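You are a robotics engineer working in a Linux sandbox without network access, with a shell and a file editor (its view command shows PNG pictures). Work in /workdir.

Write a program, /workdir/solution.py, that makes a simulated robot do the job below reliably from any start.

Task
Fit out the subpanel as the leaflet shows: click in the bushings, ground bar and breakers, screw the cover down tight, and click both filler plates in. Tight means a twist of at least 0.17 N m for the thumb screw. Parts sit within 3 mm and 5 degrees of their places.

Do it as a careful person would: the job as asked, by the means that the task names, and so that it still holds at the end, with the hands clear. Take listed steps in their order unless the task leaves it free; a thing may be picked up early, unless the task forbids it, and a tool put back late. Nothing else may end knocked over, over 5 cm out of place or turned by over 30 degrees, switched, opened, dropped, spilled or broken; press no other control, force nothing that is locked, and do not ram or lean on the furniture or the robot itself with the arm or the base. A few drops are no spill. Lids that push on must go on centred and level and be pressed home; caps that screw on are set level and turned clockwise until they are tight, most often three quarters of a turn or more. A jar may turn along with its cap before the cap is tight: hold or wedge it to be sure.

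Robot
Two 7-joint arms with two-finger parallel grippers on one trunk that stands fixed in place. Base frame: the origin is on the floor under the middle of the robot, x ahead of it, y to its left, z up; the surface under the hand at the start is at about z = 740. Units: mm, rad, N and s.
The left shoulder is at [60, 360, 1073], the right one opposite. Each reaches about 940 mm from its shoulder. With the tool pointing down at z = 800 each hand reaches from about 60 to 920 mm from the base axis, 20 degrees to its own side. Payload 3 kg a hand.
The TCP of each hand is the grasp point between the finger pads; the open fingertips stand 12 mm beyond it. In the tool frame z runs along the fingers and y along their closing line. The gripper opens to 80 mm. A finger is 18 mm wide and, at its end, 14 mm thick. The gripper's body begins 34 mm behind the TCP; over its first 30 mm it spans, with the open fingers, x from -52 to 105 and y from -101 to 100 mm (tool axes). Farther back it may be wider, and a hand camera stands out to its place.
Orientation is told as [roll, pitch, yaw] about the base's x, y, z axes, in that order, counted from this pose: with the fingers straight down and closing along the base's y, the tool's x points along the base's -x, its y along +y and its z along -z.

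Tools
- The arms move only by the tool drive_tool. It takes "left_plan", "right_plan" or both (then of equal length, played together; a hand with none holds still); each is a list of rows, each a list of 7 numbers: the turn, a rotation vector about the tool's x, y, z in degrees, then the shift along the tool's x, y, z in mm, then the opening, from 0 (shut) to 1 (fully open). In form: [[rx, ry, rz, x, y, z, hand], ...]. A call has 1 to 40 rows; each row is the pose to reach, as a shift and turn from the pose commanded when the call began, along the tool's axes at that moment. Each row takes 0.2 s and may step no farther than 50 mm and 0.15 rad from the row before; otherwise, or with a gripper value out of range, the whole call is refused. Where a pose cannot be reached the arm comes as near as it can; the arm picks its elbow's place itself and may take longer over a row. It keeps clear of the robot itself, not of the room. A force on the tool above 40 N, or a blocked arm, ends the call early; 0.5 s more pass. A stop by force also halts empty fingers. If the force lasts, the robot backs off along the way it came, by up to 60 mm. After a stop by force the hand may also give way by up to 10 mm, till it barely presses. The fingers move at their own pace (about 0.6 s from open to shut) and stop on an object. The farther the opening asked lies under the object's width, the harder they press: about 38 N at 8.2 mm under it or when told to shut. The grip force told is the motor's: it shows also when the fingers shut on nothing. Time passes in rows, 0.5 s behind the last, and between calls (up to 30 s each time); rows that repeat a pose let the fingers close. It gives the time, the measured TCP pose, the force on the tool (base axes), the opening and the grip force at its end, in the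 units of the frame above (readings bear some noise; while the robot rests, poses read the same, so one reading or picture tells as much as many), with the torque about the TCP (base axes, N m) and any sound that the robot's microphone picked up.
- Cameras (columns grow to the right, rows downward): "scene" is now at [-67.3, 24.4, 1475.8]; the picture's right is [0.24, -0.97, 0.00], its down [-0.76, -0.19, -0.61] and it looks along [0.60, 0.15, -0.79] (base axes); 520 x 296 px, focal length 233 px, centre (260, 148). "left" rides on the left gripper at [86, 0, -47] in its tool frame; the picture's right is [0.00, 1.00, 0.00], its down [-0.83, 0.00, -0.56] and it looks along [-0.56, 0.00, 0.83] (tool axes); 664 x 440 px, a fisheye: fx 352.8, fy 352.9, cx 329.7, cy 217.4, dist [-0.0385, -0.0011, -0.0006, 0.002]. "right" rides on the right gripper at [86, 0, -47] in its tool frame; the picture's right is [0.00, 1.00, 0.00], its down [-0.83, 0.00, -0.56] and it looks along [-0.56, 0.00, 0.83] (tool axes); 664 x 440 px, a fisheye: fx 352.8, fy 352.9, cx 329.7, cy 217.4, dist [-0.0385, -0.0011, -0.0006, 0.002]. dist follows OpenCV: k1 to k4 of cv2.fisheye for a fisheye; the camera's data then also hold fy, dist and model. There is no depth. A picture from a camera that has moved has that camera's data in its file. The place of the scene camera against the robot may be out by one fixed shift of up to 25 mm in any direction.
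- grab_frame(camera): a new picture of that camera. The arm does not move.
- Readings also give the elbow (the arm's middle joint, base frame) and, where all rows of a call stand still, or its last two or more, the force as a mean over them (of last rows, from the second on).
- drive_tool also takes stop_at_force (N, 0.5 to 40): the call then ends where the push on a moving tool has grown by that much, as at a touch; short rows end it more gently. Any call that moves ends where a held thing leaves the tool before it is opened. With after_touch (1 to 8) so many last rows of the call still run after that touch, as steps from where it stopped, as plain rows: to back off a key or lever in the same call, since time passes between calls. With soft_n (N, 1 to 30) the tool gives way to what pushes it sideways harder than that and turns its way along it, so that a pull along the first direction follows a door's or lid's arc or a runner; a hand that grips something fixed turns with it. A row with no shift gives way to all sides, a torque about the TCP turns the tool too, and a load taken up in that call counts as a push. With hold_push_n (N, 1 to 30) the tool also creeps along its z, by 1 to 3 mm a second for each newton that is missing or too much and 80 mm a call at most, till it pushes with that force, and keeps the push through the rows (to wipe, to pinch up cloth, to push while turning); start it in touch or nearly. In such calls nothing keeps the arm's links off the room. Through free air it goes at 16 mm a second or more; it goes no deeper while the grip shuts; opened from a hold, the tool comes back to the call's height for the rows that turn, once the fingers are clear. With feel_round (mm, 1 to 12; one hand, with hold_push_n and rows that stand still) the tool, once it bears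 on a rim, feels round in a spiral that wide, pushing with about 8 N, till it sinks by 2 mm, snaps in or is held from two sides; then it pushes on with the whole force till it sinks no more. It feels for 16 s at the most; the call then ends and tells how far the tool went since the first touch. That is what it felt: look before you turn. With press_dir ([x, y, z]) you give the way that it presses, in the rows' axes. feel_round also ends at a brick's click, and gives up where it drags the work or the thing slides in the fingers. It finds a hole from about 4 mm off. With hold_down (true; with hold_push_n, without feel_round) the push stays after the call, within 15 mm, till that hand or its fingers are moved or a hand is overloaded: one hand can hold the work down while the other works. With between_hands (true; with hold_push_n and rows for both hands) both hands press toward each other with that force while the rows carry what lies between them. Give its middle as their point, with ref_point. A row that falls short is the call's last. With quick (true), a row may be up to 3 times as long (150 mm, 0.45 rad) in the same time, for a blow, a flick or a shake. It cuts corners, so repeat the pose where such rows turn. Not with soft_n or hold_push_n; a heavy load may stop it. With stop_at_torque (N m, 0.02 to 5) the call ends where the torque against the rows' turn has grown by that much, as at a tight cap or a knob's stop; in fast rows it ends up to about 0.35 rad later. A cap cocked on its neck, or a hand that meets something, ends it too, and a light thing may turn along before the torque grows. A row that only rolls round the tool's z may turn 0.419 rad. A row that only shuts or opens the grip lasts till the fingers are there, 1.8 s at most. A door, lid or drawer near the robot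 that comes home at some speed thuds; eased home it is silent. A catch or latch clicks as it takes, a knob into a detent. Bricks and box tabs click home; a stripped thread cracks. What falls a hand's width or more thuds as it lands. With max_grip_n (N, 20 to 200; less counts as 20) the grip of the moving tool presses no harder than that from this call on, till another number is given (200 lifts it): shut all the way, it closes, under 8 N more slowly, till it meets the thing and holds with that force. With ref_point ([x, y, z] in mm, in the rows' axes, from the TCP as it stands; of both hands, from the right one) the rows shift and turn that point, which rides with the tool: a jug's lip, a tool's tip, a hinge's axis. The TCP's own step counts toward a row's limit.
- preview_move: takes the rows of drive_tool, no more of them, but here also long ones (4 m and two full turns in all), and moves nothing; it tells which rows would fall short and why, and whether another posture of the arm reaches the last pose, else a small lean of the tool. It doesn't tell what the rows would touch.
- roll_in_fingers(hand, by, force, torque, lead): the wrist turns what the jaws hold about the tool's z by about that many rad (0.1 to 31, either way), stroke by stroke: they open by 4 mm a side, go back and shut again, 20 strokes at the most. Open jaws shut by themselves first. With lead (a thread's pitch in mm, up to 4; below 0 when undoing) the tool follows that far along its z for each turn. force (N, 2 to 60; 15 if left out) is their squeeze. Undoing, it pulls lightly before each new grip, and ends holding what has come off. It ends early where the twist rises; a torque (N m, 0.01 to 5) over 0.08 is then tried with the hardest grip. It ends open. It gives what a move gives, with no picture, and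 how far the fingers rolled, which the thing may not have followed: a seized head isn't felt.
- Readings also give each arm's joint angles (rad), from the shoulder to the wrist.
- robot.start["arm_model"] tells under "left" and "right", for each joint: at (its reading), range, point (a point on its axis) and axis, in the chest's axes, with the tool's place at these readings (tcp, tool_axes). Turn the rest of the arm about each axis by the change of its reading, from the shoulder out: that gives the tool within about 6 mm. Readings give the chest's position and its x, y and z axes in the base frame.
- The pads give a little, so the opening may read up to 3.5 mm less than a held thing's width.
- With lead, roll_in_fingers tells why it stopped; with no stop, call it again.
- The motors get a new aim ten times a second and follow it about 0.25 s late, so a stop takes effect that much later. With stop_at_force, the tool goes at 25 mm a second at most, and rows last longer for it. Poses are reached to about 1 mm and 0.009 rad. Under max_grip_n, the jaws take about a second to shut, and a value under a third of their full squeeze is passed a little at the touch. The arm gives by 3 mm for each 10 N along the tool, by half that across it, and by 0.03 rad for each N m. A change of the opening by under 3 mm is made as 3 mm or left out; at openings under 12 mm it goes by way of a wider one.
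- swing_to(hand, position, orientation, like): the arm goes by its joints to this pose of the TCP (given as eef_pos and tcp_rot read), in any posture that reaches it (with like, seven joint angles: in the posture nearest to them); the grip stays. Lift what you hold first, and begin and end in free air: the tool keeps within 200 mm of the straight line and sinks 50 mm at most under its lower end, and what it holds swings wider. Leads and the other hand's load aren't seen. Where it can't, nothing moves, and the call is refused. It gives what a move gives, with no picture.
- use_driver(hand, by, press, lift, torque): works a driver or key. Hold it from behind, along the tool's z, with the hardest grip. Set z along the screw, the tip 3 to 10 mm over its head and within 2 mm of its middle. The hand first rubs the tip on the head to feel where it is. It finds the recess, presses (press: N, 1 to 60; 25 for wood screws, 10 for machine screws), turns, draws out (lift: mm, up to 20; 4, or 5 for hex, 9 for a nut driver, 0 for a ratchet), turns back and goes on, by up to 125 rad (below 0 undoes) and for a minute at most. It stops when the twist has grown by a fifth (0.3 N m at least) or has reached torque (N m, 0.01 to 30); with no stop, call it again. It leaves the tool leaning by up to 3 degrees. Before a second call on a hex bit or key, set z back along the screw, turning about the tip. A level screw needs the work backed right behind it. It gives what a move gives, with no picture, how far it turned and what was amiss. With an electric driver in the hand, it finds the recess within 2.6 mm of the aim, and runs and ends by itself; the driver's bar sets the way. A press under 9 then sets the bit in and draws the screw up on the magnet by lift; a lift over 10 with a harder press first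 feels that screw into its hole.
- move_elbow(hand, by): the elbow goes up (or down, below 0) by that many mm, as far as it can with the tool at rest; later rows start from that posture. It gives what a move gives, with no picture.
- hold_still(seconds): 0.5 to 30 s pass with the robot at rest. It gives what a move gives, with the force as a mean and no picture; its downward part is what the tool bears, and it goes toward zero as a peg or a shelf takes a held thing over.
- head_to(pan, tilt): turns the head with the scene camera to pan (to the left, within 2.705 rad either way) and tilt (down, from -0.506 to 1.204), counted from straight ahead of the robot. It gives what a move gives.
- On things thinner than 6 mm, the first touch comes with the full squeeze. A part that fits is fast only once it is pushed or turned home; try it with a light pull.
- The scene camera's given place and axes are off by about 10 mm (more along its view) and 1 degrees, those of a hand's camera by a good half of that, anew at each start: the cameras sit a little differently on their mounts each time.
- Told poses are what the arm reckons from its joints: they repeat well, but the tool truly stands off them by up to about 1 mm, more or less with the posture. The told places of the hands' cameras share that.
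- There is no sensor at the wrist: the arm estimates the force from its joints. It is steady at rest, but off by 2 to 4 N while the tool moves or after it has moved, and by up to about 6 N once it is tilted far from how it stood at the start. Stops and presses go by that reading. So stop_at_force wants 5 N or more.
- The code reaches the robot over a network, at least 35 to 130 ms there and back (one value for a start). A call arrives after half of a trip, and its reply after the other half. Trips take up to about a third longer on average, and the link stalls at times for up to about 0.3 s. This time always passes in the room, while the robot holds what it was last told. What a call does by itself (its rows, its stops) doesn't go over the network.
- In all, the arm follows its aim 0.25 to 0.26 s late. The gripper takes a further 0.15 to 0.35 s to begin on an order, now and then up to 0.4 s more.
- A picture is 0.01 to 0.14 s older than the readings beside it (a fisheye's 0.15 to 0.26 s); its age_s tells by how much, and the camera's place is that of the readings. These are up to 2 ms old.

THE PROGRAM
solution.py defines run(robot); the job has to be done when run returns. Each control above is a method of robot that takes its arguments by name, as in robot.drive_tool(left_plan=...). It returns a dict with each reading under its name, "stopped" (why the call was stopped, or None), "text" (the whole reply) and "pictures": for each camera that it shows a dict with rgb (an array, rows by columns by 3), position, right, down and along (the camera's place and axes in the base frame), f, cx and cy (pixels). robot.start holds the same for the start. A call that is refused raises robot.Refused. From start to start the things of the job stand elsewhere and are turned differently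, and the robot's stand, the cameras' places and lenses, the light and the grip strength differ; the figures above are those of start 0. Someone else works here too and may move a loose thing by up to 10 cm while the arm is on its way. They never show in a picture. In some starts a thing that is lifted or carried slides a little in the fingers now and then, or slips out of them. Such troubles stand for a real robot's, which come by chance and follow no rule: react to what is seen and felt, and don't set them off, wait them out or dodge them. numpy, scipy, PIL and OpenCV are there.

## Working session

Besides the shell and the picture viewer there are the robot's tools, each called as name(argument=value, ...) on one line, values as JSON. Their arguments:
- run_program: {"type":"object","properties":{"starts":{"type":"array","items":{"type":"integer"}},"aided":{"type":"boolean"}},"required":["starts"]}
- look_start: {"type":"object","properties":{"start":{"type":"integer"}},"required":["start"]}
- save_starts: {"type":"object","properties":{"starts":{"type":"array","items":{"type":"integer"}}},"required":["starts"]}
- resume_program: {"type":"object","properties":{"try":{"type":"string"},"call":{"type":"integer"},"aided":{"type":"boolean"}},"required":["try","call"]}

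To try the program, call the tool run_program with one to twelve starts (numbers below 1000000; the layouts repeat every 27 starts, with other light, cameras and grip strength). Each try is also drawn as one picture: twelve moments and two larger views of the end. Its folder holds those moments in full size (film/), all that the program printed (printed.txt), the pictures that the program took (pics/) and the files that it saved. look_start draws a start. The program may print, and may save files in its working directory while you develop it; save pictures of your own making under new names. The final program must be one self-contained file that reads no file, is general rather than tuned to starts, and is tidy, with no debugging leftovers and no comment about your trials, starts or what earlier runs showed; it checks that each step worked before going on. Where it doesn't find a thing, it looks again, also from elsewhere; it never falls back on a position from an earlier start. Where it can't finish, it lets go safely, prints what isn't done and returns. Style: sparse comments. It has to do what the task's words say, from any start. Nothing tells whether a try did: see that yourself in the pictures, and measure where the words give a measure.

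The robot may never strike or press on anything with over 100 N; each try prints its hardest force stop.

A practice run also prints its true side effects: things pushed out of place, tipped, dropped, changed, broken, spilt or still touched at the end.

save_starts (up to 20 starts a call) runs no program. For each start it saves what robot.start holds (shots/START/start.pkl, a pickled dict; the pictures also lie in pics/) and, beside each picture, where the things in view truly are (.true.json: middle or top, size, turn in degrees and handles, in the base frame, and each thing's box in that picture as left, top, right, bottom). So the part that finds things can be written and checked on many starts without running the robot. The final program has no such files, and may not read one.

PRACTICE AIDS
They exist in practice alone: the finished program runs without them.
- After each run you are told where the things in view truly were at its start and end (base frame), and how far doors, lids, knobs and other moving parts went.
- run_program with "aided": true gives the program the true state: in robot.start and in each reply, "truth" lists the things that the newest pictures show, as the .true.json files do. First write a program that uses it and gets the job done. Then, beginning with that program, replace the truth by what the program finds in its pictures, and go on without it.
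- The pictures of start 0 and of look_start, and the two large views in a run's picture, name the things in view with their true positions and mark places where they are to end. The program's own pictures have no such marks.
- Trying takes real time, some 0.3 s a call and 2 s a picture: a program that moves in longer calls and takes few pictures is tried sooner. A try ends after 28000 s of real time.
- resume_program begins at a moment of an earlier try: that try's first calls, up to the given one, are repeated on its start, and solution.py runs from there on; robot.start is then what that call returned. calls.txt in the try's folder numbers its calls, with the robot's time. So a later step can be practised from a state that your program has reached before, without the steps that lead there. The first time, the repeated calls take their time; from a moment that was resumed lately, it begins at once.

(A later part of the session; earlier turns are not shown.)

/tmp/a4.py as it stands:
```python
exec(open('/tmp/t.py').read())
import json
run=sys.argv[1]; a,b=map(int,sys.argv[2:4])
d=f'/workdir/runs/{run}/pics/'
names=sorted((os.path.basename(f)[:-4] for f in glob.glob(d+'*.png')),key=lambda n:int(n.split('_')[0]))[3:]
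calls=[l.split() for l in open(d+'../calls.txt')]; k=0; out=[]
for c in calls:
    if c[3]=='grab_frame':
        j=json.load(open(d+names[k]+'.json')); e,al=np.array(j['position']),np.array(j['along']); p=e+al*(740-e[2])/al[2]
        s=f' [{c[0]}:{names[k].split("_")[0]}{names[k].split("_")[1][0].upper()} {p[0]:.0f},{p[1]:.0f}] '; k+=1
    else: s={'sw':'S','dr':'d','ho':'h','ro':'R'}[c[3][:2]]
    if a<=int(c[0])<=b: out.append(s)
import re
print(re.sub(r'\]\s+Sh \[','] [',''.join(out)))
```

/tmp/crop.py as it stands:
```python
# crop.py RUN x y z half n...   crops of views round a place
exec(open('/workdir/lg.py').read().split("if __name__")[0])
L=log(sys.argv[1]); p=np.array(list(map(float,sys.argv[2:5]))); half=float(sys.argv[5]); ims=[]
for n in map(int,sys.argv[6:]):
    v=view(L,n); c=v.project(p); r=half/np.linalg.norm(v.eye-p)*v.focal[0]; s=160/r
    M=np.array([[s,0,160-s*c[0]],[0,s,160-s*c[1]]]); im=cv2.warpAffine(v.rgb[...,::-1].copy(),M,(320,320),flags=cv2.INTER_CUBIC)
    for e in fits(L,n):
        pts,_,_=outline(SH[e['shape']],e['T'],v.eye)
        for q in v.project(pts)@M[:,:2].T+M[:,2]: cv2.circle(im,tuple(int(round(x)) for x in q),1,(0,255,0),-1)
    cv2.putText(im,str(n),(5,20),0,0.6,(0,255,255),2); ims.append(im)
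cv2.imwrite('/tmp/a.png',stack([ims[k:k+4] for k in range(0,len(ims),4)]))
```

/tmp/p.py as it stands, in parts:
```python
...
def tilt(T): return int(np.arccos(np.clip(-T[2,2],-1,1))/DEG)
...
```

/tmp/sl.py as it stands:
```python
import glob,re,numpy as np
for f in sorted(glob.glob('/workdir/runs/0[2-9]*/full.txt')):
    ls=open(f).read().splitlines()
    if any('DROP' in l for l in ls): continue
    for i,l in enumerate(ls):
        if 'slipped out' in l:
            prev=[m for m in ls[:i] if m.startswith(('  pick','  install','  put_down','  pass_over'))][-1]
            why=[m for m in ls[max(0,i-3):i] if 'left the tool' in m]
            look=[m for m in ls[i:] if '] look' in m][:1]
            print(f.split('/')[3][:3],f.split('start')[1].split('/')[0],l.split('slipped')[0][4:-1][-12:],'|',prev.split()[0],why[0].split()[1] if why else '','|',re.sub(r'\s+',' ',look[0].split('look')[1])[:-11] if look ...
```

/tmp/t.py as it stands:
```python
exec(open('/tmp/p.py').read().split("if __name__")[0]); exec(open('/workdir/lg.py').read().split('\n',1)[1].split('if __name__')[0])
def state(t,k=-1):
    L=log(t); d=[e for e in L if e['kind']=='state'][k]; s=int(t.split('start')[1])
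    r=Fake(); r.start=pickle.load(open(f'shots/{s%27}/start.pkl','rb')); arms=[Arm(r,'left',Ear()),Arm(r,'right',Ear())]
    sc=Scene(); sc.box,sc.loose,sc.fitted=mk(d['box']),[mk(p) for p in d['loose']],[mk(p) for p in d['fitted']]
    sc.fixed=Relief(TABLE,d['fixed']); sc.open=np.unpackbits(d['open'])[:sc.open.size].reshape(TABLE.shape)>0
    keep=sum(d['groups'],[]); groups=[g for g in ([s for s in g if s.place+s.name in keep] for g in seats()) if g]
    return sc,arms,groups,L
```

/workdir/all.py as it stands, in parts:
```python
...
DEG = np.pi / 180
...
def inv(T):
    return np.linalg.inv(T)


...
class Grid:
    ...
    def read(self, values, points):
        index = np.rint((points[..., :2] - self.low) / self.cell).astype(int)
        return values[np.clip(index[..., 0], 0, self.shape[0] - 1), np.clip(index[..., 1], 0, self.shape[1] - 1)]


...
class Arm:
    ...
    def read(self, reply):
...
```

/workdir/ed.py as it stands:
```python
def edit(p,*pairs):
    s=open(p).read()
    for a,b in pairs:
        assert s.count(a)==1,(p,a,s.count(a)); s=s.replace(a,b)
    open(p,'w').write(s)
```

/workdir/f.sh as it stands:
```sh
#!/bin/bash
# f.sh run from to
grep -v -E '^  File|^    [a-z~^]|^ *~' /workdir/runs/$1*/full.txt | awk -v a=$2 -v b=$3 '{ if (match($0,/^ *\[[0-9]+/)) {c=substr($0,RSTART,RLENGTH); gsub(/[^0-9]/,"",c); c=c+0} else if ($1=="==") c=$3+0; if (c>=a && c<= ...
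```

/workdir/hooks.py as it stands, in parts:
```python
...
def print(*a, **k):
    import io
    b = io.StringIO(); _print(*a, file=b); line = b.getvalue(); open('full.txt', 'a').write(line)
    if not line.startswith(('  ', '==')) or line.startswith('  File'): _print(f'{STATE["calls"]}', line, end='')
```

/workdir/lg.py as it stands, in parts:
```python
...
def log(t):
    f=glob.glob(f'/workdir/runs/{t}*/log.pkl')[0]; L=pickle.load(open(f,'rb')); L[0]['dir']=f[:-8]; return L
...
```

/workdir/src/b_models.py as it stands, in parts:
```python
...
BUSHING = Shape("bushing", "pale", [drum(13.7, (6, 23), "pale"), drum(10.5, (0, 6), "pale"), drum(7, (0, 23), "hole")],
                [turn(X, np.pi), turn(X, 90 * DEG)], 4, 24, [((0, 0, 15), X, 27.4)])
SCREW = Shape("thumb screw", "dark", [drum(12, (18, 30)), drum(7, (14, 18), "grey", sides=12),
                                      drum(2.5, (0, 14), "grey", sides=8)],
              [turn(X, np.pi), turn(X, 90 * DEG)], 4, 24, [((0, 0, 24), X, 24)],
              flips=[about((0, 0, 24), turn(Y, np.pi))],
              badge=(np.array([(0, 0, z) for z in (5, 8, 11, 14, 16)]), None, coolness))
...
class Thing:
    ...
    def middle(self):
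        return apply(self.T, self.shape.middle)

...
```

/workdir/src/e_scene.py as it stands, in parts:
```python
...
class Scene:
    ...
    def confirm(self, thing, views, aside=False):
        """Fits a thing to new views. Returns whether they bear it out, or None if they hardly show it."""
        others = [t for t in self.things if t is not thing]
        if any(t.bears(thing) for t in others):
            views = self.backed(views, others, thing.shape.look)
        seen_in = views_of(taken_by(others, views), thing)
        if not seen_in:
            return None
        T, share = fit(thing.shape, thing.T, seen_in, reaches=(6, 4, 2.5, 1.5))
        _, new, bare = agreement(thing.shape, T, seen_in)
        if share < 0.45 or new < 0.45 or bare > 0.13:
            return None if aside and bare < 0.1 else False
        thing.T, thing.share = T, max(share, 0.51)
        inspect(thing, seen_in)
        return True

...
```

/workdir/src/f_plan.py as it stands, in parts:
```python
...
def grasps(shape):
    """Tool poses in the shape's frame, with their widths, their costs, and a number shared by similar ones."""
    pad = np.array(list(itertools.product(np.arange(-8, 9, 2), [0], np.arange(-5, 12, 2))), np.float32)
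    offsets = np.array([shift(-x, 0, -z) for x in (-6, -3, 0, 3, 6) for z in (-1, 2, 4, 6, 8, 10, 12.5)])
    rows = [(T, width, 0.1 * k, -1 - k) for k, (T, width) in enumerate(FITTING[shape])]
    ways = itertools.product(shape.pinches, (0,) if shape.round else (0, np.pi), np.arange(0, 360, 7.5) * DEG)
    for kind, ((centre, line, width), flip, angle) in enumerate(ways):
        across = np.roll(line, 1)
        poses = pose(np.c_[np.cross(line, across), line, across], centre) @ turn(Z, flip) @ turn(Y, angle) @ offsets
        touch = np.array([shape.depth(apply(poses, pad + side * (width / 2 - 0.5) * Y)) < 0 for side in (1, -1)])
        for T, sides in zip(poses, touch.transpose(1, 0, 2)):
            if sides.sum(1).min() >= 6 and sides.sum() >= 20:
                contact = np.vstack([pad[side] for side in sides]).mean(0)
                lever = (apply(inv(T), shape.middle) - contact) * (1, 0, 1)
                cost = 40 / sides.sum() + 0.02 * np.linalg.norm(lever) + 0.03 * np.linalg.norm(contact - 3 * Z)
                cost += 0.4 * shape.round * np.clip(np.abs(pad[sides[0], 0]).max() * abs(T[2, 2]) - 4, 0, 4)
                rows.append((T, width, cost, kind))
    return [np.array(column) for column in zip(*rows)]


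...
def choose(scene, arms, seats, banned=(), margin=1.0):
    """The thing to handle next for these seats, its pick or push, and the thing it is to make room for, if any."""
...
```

```bash
cd /workdir && export OMP_NUM_THREADS=1 && python - <<'EOF'
from ed import edit
edit('src/e_scene.py',('''        if share < 0.45 or new < 0.45 or bare > 0.13:
''','''        if share < 0.45 or new < (0.45 if share < 0.8 else 0.1) or bare > 0.13:
'''))
edit('src/b_models.py',('''4, 24, [((0, 0, 15), X, 27.4)])''','''4, 24, [((0, 0, 15), X, 27.4), ((0, 0, 11.5), Z, 23)])'''),
('''4, 24, [((0, 0, 24), X, 24)],''','''4, 24, [((0, 0, 24), X, 24), ((0, 0, 15), Z, 30)],'''))
edit('src/f_plan.py',('''    ways = itertools.product(shape.pinches, (0,) if shape.round else (0, np.pi), np.arange(0, 360, 7.5) * DEG)
    for kind, ((centre, line, width), flip, angle) in enumerate(ways):
''','''    ways = itertools.product(shape.pinches, (0, np.pi), np.arange(0, 360, 7.5) * DEG)
    for kind, ((centre, line, width), flip, angle) in enumerate(ways):
        lengthwise = shape.round and line is Z
        if shape.round and (angle > 8 * DEG if lengthwise else flip):
            continue
'''),('''            if sides.sum(1).min() >= 6 and sides.sum() >= 20:
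''','''            if sides.sum(1).min() >= 6 - 2 * lengthwise and sides.sum() >= 20:
'''),('''                rows.append((T, width, cost, kind))
''','''                rows.append((T, width, cost + 1.5 * lengthwise, kind))
'''))
EOF
cat > /tmp/b2.py <<'EOF'
exec(open('/tmp/t.py').read())
for sh in (SCREW,BUSHING):
    T,w,c,k=grasps(sh); print(sh.name,len(T),[(x,(w==x).sum(),c[w==x].min().round(2)) for x in np.unique(w)])
    ax=np.abs(T[:,2,1])>0.9; E=inv(T[ax]); print(np.unique(np.c_[E[:,0,3],E[:,2,3]].round(1),axis=0).tolist())
run='045_start149'; L=log(run); sts=[e for e in L if e['kind']=='state']
for k,e in enumerate(sts):
    if 1431<=e['calls']<=1706:
        sc,arms,groups,L=state(run,k); t0=time.time(); c=choose(sc,arms,groups[0]); t=[t for t in sc.loose if t.shape is SCREW][0]
        print(e['calls'],t.middle.round(0),t.T[:3,2].round(1),c and ('push' if c[1].end is not None else 'pick',c[1].T[:3,3].round(0),tilt(c[1].T),c[1].width),round(time.time()-t0,1))
EOF
python /tmp/b2.py
```

```text
thumb screw 1597 [(np.int64(24), np.int64(1477), np.float64(0.0)), (np.int64(30), np.int64(120), np.float64(1.99))]
[[-6.0, -1.0], [-6.0, 2.0], [-6.0, 4.0], [-6.0, 6.0], [-6.0, 8.0], [-6.0, 10.0], [-3.0, -1.0], [-3.0, 2.0], [-3.0, 4.0], [-3.0, 6.0], [-3.0, 8.0], [-3.0, 10.0], [0.0, -1.0], [-0.0, 2.0], [-0.0, 4.0], [0.0, 6.0], [-0.0, 8.0], [-0.0, 10.0], [3.0, -1.0], [3.0, 2.0], [3.0, 4.0], [3.0, 6.0], [3.0, 8.0], [3.0, 10.0], [6.0, -1.0], [6.0, 2.0], [6.0, 4.0], [6.0, 6.0], [6.0, 8.0], [6.0, 10.0]]
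bushing 1785 [(np.float64(23.0), np.int64(140), np.float64(1.78)), (np.float64(27.4), np.int64(1645), np.float64(0.0))]
[[-6.0, -1.0], [-6.0, 2.0], [-6.0, 4.0], [-6.0, 6.0], [-6.0, 8.0], [-6.0, 10.0], [-6.0, 12.5], [-3.0, -1.0], [-3.0, 2.0], [-3.0, 4.0], [-3.0, 6.0], [-3.0, 8.0], [-3.0, 10.0], [-3.0, 12.5], [-0.0, -1.0], [0.0, 2.0], [0.0, 4.0], [-0.0, 6.0], [-0.0, 8.0], [0.0, 10.0], [0.0, 12.5], [3.0, -1.0], [3.0, 2.0], [3.0, 4.0], [3.0, 6.0], [3.0, 8.0], [3.0, 10.0], [3.0, 12.5], [6.0, -1.0], [6.0, 2.0], [6.0, 4.0], [6.0, 6.0], [6.0, 8.0], [6.0, 10.0], [6.0, 12.5]]
1431 [ 933. -305.  752.] [-0.8  0.6  0. ] ('push', array([ 918., -322.,  765.]), 35, 0.0) 4.2
1458 [ 939. -326.  752.] [-0.3 -0.9  0. ] ('pick', array([ 934., -324.,  758.]), 37, np.int64(30)) 2.1
1487 [ 934. -335.  752.] [-0.3 -0.9  0. ] ('pick', array([ 930., -334.,  758.]), 37, np.int64(30)) 2.2
1514 [ 929. -351.  752.] [-0.6 -0.8  0. ] ('pick', array([ 927., -349.,  760.]), 44, np.int64(30)) 1.9
1541 [ 930. -321.  752.] [-0.4 -0.9  0. ] ('pick', array([ 926., -320.,  759.]), 30, np.int64(30)) 2.4
1568 [ 928. -338.  752.] [-0.8 -0.6  0. ] None 3.6
1596 [ 913. -324.  752.] [-0.8 -0.6  0. ] ('pick', array([ 908., -317.,  758.]), 37, np.int64(30)) 1.1
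1624 [ 888. -325.  752.] [-0.5 -0.8  0. ] ('pick', array([ 886., -323.,  760.]), 14, np.int64(30)) 2.8
1652 [ 887. -303.  752.] [-0.5 -0.9  0. ] ('pick', array([ 885., -301.,  758.]), 22, np.int64(30)) 0.7
1679 [ 874. -294.  752.] [-0.5 -0.9  0. ] ('pick', array([ 873., -294.,  756.]), 14, np.int64(30)) 0.8
1706 [ 870. -305.  752.] [-0.5 -0.9  0. ] ('pick', array([ 869., -305.,  758.]), 7, np.int64(30)) 0.8
```

```bash
cd /workdir && export OMP_NUM_THREADS=1 && python - <<'EOF'
from ed import edit
edit('src/f_plan.py',('''                rows.append((T, width, cost + 1.5 * lengthwise, kind))
''','''                cost += lengthwise * (1 + 0.12 * np.linalg.norm(T[:2, 3]))
                rows.append((T, width, cost, kind))
'''))
import glob,re,numpy as np
d=[];bad=[]
for f in sorted(glob.glob('runs/045*/full.txt')):
    ls=open(f).read().splitlines()
    for i,l in enumerate(ls):
        if '] carry' in l:
            ps=re.findall(r'\(([\d.]+), (\d+)\)',l); d+=[(float(a),int(b)) for a,b in ps]
            if 'carry (0' in l: bad.append((f[5:17],l[:150],[m[:100] for m in ls[i-2:i]]))
d=np.array(d); print(len(d),np.percentile(d,[50,90,99,100],axis=0).T)
for b in bad: print(b)
EOF
python /tmp/sl.py | grep "^04[45]"; grep -h -B3 -A6 "not fast" runs/045_start152/full.txt | cut -c1-220 | head -50
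```

```text
371 [[0.17  0.37  0.579 1.12 ]
 [1.    2.    3.    3.   ]]
('045_start151', '   [550|59] carry (0, [(1.12, 1)]) [ 436.6 -284.4  897.6] [ -69.7 -106.2  -60.5]', ['   [544|59] pick 0.82 [0.  0.2 0.1] [-0.1 -0.  -0. ]', '  put_down  right [ 402. -298.  796.] tilt 74 w 42 '])
044 141 ground bar | put_down drive_tool |  ['bushing', 'bushing', 'bushing', 'bushing'] [387.2 53.4 928.4]
044 141 ground bar | pick drive_tool |  ['bushing', 'bushing', 'bushing', 'bushing'] [370.4 40.4 854.2]
044 141 ground bar | pick drive_tool |  ['bushing', 'bushing', 'bushing', 'bushing'] [378.9 28.1 881.2]
045 149 bushing | install drive_tool |  [] [567.3 188.4 890.5]
045 149 bushing | pass_over drive_tool |  [] [399.1 178.3 885.5]
045 149 ground bar | put_down drive_tool |  [] [375.9 53.1 893.4]
045 149 uble breaker | put_down drive_tool |  [] [386.6 -33.7 879.3]
045 149 red breaker | put_down drive_tool |  [] [355.2 144.7 841.4]
045 149 llow breaker | pick drive_tool |  [] [350.1 -8.3 836.6]
045 149 blue breaker | put_down drive_tool |  [] [384. -27. 868.7]
045 149 blue breaker | pick drive_tool |  [] [369.4 36.6 881.8]
045 149 cover | pick drive_tool |  [] [665.5 414.1 861.3]
045 151 bushing | install drive_tool |  [] [ 601.6 -450.6 897.6]
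045 151 ground bar | pick drive_tool |  [] [735.9 201.4 871.9]
045 152 thumb screw | pick drive_tool |  [] [ 858.6 -214.7 850.2]
      [968] roll_in_fingers stopped: the grip shut on nothing [672.2 227.6 842.8]
   [968|76] roll the grip shut on nothing [-147.7   81.2  102.8]
   [970|76] twist (None, 0.0, ['left_wrist_torque: [-0.3, 0.51, 0.21]']) [-147.7   81.3  103.2]
the thumb screw is not fast in corner 1
      [980] roll_in_fingers stopped: the jaws are shut, and hold nothing [673.2 226.1 837.1]
   [980|76] roll the jaws are shut, and hold nothing [-146.2   82.2   97.1]
   [982|76] twist (None, 0.0, ['left_wrist_torque: [-0.43, 0.37, 0.22]']) [-146.2   81.7   97.1]
the thumb screw is not fast in corner 1
   [1000|81] look [] [673.3 225.7 813. ] [0. 0. 0.]
== call 1000 t=2134 wall=1648 thumb screw
  pick thumb screw right [ 893. -157.  769.] tilt 37 w 24 
   [1007|82] pick 0.84 [-0.1 -0.1  0. ] [0. 0. 0.]
  install  right [506. 227. 830.] tilt 37 w 24 corner 4
   [1015|82] carry (1, [(0.04, 2), (0.06, 2), (0.3, 1)]) [506.2 226.8 954.4] [134.2 -77.5  45.5]
```

```bash
cd /workdir && ./f.sh 045_start152 925 1120 170 | grep -v "carry\|refused\|twist\| end \|middle" | head -60; export OMP_NUM_THREADS=1; python /tmp/crop.py 045_start152 680 222 815 50 77 78 79 80; python /tmp/a4.py 042_start144 1000 1420 | cut -c1-1800
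```

```text
== call 931 t=1988 wall=1531 thumb screw
  pick thumb screw right [710. -69. 776.] tilt 22 w 24 
   [935|76] pick 0.69 [-0.3  0.5  0. ] [ 0.  0. -0.]
  install  right [671. 220. 837.] tilt 22 w 24 corner 1
   [952|76] feel 4.7 [ 0.1 -0.3  4.7] [0. 0. 0.]
      [953] drive_tool stopped in row 2 (right hand): it sank and bears again, or is held from two sides 
   [953|76] round -1.0 [-2.  -0.4 -1. ] [0. 0. 0.]
      [968] roll_in_fingers stopped: the grip shut on nothing [672.2 227.6 842.8]
   [968|76] roll the grip shut on nothing [-147.7   81.2  102.8]
the thumb screw is not fast in corner 1
      [980] roll_in_fingers stopped: the jaws are shut, and hold nothing [673.2 226.1 837.1]
   [980|76] roll the jaws are shut, and hold nothing [-146.2   82.2   97.1]
the thumb screw is not fast in corner 1
   [1000|81] look [] [673.3 225.7 813. ] [0. 0. 0.]
== call 1000 t=2134 wall=1648 thumb screw
  pick thumb screw right [ 893. -157.  769.] tilt 37 w 24 
   [1007|82] pick 0.84 [-0.1 -0.1  0. ] [0. 0. 0.]
  install  right [506. 227. 830.] tilt 37 w 24 corner 4
   [1023|82] feel 6.6 [-0.  -0.   6.6] [0. 0. 0.]
      [1024] drive_tool stopped in row 2 (right hand): it sank and bears again, or is held from two sides 
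   [1024|82] round 1.4 [ 1.1 -1.3  1.4] [0. 0. 0.]
      [1042] drive_tool stopped in row 3 (left hand): the torque grew by the amount asked 
== call 1045 t=2369 wall=1810 thumb screw
  pick thumb screw left [663. 190. 829.] tilt 37 w 24 
   [1049|83] pick 0.74 [0.1 0.  0.6] [-0.  -0.5  0. ]
  install  left [679. 227. 830.] tilt 52 w 24 corner 1
   [1062|83] feel 8.72 [-0.1 -0.   8.7] [0. 0. 0.]
      [1063] drive_tool stopped in row 2 (left hand): it sank and bears again, or is held from two sides 
   [1063|83] round 1.52 [ 2.1 -2.3  1.5] [0. 0. 0.]
      [1079] drive_tool stopped in row 3 (left hand): the torque grew by the amount asked 
== call 1082 t=2586 wall=1957 filler plate
  pick filler plate left [790.  95. 762.] tilt 14 w 5 
   [1086|84] pick 0.86 [-0.3  0.3  0. ] [0.  0.  0.3]
  put_down  left [368.  43. 763.] tilt 14 w 5 
   [1097|84] down 2.8 [ 1.2  0.4 -2.6] [ 0.1 -0.2  0.1]
== call 1100 t=2621 wall=1982 filler plate
  pick filler plate right [372.  41. 760.] tilt 0 w 24 
   [1107|85] pick 0.82 [0.4 0.9 0. ] [ 0.  -0.   0.3]
  install  right [591.  -8. 826.] tilt 0 w 24 slot 11
ddddddddddSSSdddddRRRdddddSdh [1029:1096R 761,-233] dddddSSdddddddddddddSdddddRRRdddddSdh [1067:1136R 891,-30] dddddSddddddddddSdddddRdddddSddddRdddddSSSSh [1112:1182L 672,123] [1115:1185L 673,122] [1118:1188L 674,123] [1121:1191L 674,124] [1124:1194L 672,63] [1127:1197L 571,70] [1130:1200L 744,80] [1133:1203L 820,299] [1136:1206L 729,519] [1139:1209L 600,389] [1142:1212L 600,562] [1145:1215L 451,561] [1148:1218L 483,321] SSSh [1153:1223R 435,-21] [1156:1226R 570,-42] [1159:1230R 754,-92] [1162:1233R 885,-280] [1165:1236R 759,-501] [1168:1239R 601,-361] [1171:1242R 600,-460] [1174:1245R 484,-321] [1177:1248R 444,-519] SSSh [1182:1253L 617,151] [1185:1256L 616,150] [1188:1259L 616,150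] [1191:1262L 616,152] [1194:1265L 616,150] Sdh [1198:1269L 690,48] dddddSSSdddSddddddddSSdSSSSdddddddddddddSdddRRRdddddSSSSdh [1257:1330L 704,169] dddddSSSddddddddSSSSh [1279:1352R 369,-21] [1282:1355R 369,-22] [1285:1358R 372,-22] [1288:1361R 370,-21] [1291:1364R 370,-20] SSSSdh [1298:1371L 409,-58] dddddSSddddddddddddddSdh [1323:1396L 723,-70] ddddddddSh [1334:1408L 730,135] [1337:1411L 730,135] [1340:1414L 731,134] [1343:1417L 730,134] [1346:1420L 730,76] Sdh [1350:1424L 713,50] ddddddddSh [1361:1435L 720,172] [1364:1438L 720,172] [1367:1441L 721,172] [1370:1444L 720,172] [1373:1447L 720,113] Sdh [1377:1451L 735,162] dddddSSSddddddSdh [1395:1469L 417,-18] dddddSSSdddddddddddddSS
```

View /tmp/a.png

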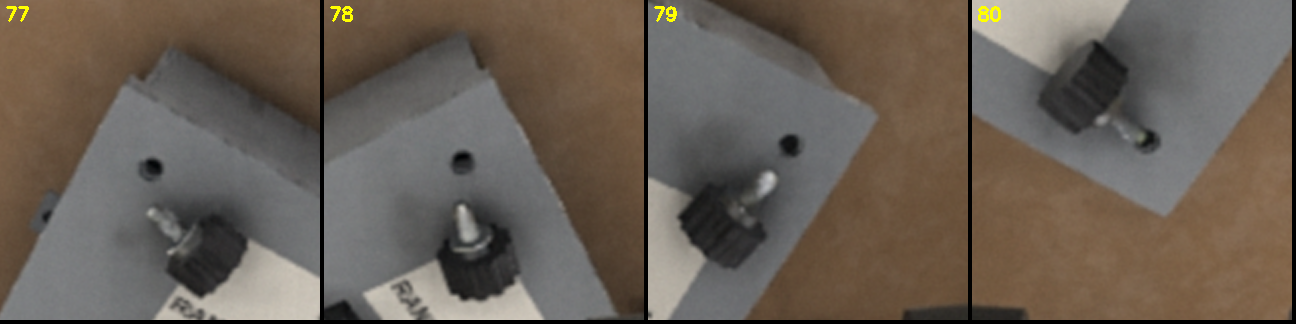

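```bash
cd /workdir && ls && wc -l src/*.py && grep -n "note" src/*.py | head -80
```

```text
all.py
box0.pkl
build.py
cal0.pkl
cal0r.pkl
dev.py
ed.py
ex.sh
exp.py
exps
f.sh
hooks.py
keep
key.py
lg.py
mv.py
old
pics
runs
shots
show.py
show2.py
solution.py
src
start0
t6.py
t9.py
tools
tr.py
v
withmodel.py
xlib.py
   168 src/a_core.py
   225 src/b_models.py
   604 src/c_vision.py
   146 src/d_arm.py
   197 src/e_scene.py
   731 src/f_plan.py
   572 src/g_job.py
  2643 total
src/d_arm.py:124:                self.note_carry = getattr(self, "note_carry", []) + [(round(float(np.abs(self.q - postures[some[-1]]).max()), 2), round(apart(self.T, poses[some[-1]])[0]))]
src/g_job.py:80:                self.note("carry", None, None, (len(way), arm.__dict__.pop("note_carry", None)), arm.T)
src/g_job.py:169:        self.note("look", None, None, self.scene.lacking(), shift(place))
src/g_job.py:182:            self.note("miss", None, None, arm.gap, error)
src/g_job.py:204:        self.note("pick", thing, thing.T, thing.share, inv(planned) @ thing.T)
src/g_job.py:211:            self.note("met", None, None, arm.force, inv(goal) @ arm.T)
src/g_job.py:236:        self.note("pushed", None, None, arm.stopped, inv(stop.end) @ arm.T)
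src/g_job.py:250:        self.note("down", None, None, arm.T[2, 3] - stop.T[2, 3], inv(stop.T) @ arm.T)
src/g_job.py:295:            self.note("feel", arm.thing, None, arm.T[2, 3] - goal[2, 3], shift((arm.T - goal)[:3, 3] @ self.scene.box.T[:3, :3]))
src/g_job.py:299:                    self.note("round", arm.thing, None, arm.T[2, 3] - goal[2, 3], shift((arm.T - goal)[:3, 3] @ self.scene.box.T[:3, :3]))
src/g_job.py:313:            self.note("press", None, None, (force, self.ear.clicked), arm.T)
src/g_job.py:349:        self.note("touch", None, None, arm.T[2, 3] - stop.T[2, 3], arm.T)
src/g_job.py:396:                self.note("end", None, None, arm.stopped is not None, inv(cover.T) @ arm.T @ pose(DOWN))
src/g_job.py:401:            self.note("middle", None, None, arm.force @ cover.T[:3, :3], inv(cover.T) @ arm.T @ pose(DOWN))
src/g_job.py:416:        self.note("roll", None, None, arm.stopped, arm.T)
src/g_job.py:420:        self.note("twist", None, None, (arm.stopped, arm.gap, [l for l in arm.text.splitlines() if arm.side + "_wrist_torque" in l]), arm.T)
```

```bash
cd /workdir && cat build.py && cat src/d_arm.py
```

```text
"""build.py [steps=N] [until=shape] [skip=a,b] [resume=try:call] | final"""
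import sys,glob,pickle,zlib,base64
src=''.join(open(f).read() for f in sorted(glob.glob('/workdir/src/*.py')))
o=dict(a.split('=') for a in sys.argv[1:] if '=' in a)
if 'final' in sys.argv:
    src=''.join(l for l in src.splitlines(True) if not l.strip().startswith('self.note('))
else:
    res=None
    if 'resume' in o:
        res={}
        for r in o['resume'].split(','):
            t,c=r.split(':'); dr=glob.glob(f'/workdir/runs/{t}*')[0]; d=[e for e in pickle.load(open(dr+'/log.pkl','rb')) if e['kind']=='state' and e['calls']==int(c)][0]
            d['arm_model']=pickle.load(open(f"/workdir/shots/{int(dr.split('start')[1].split('_')[0])%27}/start.pkl",'rb'))['arm_model']
            res[[float(l.split()[1]) for l in open(dr+'/calls.txt') if l.split()[0]==c][0]]=d
        res=base64.b64encode(zlib.compress(pickle.dumps(res))).decode()
    src+=open('/workdir/hooks.py').read()+f"\nSTEPS={o.get('steps',999)}; UNTIL={o.get('until')!r}; SKIP={o.get('skip','').split(',')!r}; RESUME={res!r}\n"
open('/workdir/solution.py','w').write(src); compile(src,'s','exec'); print(len(src.splitlines()),'lines')


# ---------------------------------------------------------------- arms

class Lost(Trouble):
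    """What a hand held has slipped out of it."""

    def __init__(self, arm):
        super().__init__(f"the {arm.thing.name} slipped out of the {arm.side} hand")
        self.arm = arm


class Ear:
    """Keeps count of the catches that hold: each snaps as it takes and pops as it lets go."""

    def __init__(self):
        self.clicked, self.caught, self.last_pop = False, 0, None

    def listen(self, reply, place):
        sounds = " ".join(line for line in reply.get("text", "").splitlines() if "heard" in line)
        self.clicked |= "snap" in sounds
        self.caught += sounds.count("snap") - sounds.count("pop")
        if "pop" in sounds:
            self.last_pop = place


class Arm:
    """One arm with its latest readings. Moves are reckoned from the measured pose."""

    def __init__(self, robot, side, ear):
        self.robot, self.side, self.sign, self.ear = robot, side, 1 if side == "left" else -1, ear
        chest = pose(np.array(robot.start["chest axes"]).T, robot.start["chest position"])
        self.kinematics = Kinematics(robot.start["arm_model"][side], chest)
        self.mount, self.offset, self.gains, self.opening = np.zeros(6), np.zeros(3), np.ones(3), 80.0
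        self.thing, self.hold, self.width, self.dangling = None, None, 0.0, False
        self.read(robot.start)

    def read(self, reply):
        def value(name):
            return np.array(reply[f"{self.side}_{name}"], float)
        self.T = pose(Rotation.from_euler("xyz", value("tcp_rot")).as_matrix() @ DOWN, value("eef_pos"))
        self.q, self.gap, self.force = value("joint angles"), float(value("finger_gap")), value("wrist_force")
        self.stopped, self.text = reply.get("stopped"), reply.get("text", "")
        self.ear.listen(reply, self.T[:3, 3])
        if self.thing and self.opening == 0 and (not self.holds(self.width) or "left the tool" in self.text):
            raise Lost(self)

    def holds(self, width):
        return max(0.5 * width, width - 5) < self.gap < width + 2.5

    def take_stock(self):
        """After a slip: lets the fingers finish closing, and keeps whatever still hangs in them."""
        thing, self.thing = self.thing, None
        self.read(self.robot.hold_still(seconds=1.0))
        if self.gap > 2:
            self.thing, self.width, self.dangling = thing, self.gap, True

    def send(self, rows, **options):
        """Plays poses given in the tool's present frame."""
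        plan = [[*(rotvec(T) / DEG).tolist(), *T[:3, 3].tolist(), float(np.clip(self.opening / 80, 0, 1))]
                for T in rows]
        self.read(self.robot.drive_tool(**{f"{self.side}_plan": plan}, **options))

    def step(self, move, stride=40.0, **options):
        """A straight move given in the tool's frame; False if something stopped it."""
        vector = np.r_[rotvec(move), move[:3, 3]]
        count = int(np.ceil(max(np.linalg.norm(vector[3:]) / stride, np.linalg.norm(vector[:3]) / 0.12, 1)))
        self.send([twist(vector * (k + 1) / min(count, 40)) for k in range(min(count, 40))], **options)
        return not self.stopped

    def go(self, goal, stride=40.0, **options):
        return self.step(inv(self.T) @ goal, stride, **options)

    def rise(self, height, stride=40.0, **options):
        return self.go(raised(self.T, height), stride, **options)

    def settle(self, goal):
        for _ in range(3):
            self.go(goal, 25)
            if np.all(np.array(apart(self.T, goal)) < (0.45, 0.005)):
                break

    def lower(self, goal):
        """Goes to a pose with care; False if it met something on the way."""
        for _ in range(2):
            if self.go(goal, 10, stop_at_force=8) or apart(self.T, goal)[0] < 2.5:
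                return apart(self.T, goal)[0] < 4
        return False

    def feel(self, depth, force=7):
        """Goes down till it touches, and stays there with a light push. Returns whether it touched."""
        if self.rise(-depth, 1.5, stop_at_force=force):
            return False
        self.rise(-2.5)
        return True

    def feel_round(self, radius):
        self.send([np.eye(4)] * 2, hold_push_n=10, feel_round=radius, press_dir=(-self.T[2, :3]).tolist())

    def set_fingers(self, opening, **options):
        self.opening = opening
        self.send([np.eye(4)], **options)

    def swing(self, goal, q):
        angles = Rotation.from_matrix(goal[:3, :3] @ DOWN).as_euler("xyz")
        self.read(self.robot.swing_to(hand=self.side, position=goal[:3, 3].tolist(), orientation=angles.tolist(),
                                      like=np.asarray(q).tolist()))

    def carry(self, way):
        """Takes a load through these postures at a gentle pace, so that it is not thrown if it slips.
        Returns whether the arm kept to them."""
        postures = np.vstack([np.linspace(a, b, 500) for a, b in itertools.pairwise([self.q, *way])])
        poses = self.kinematics.forward(postures)[0]
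        steps = inv(poses[:-1]) @ poses[1:]
        time = np.r_[0, np.cumsum(np.maximum(np.linalg.norm(steps[:, :3, 3], axis=1) / 32,
                                             np.linalg.norm(rotvec(steps), axis=1) / 0.12))]
        rows = np.searchsorted(time, np.linspace(0, time[-1], int(time[-1]) + 2))
        try:
            for k in range(0, len(rows) - 1, 16):
                if np.abs(self.q - postures[rows[k]]).max() > 0.3:
                    self.swing(self.T, postures[rows[k]])
                some = rows[k + 1:k + 17]
                self.send(inv(self.kinematics.tool_at(self.q)) @ poses[some])
                self.note_carry = getattr(self, "note_carry", []) + [(round(float(np.abs(self.q - postures[some[-1]]).max()), 2), round(apart(self.T, poses[some[-1]])[0]))]
                if self.stopped or np.abs(self.q - postures[some[-1]]).max() > 0.9:
                    return False
        except self.robot.Refused:
            return False
        return apart(self.T, poses[-1])[0] < 20

    def look(self):
        self.read(self.robot.hold_still(seconds=0.5))
        reply = self.robot.grab_frame(camera=self.side)
        self.ear.listen(reply, self.T[:3, 3])
        picture = reply["pictures"][self.side]
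        picture = dict(picture, position=np.array(picture["position"]) - self.offset)
        return View(picture, self.T, self.gap, self.mount, self.gains)

    def calibrate(self, views):
        self.offset = np.mean([view.told[:3, 3] - (view.tool @ CAMERA)[:3, 3] for view in views], axis=0)
        self.gains = white_balance(views)
        for view in views:
            view.told[:3, 3] -= self.offset
            view.mount(np.zeros(6))
            view.balance(self.gains)
        self.mount = calibrate(views, Grid((200, -750), (1000, 850), 1.5))
```

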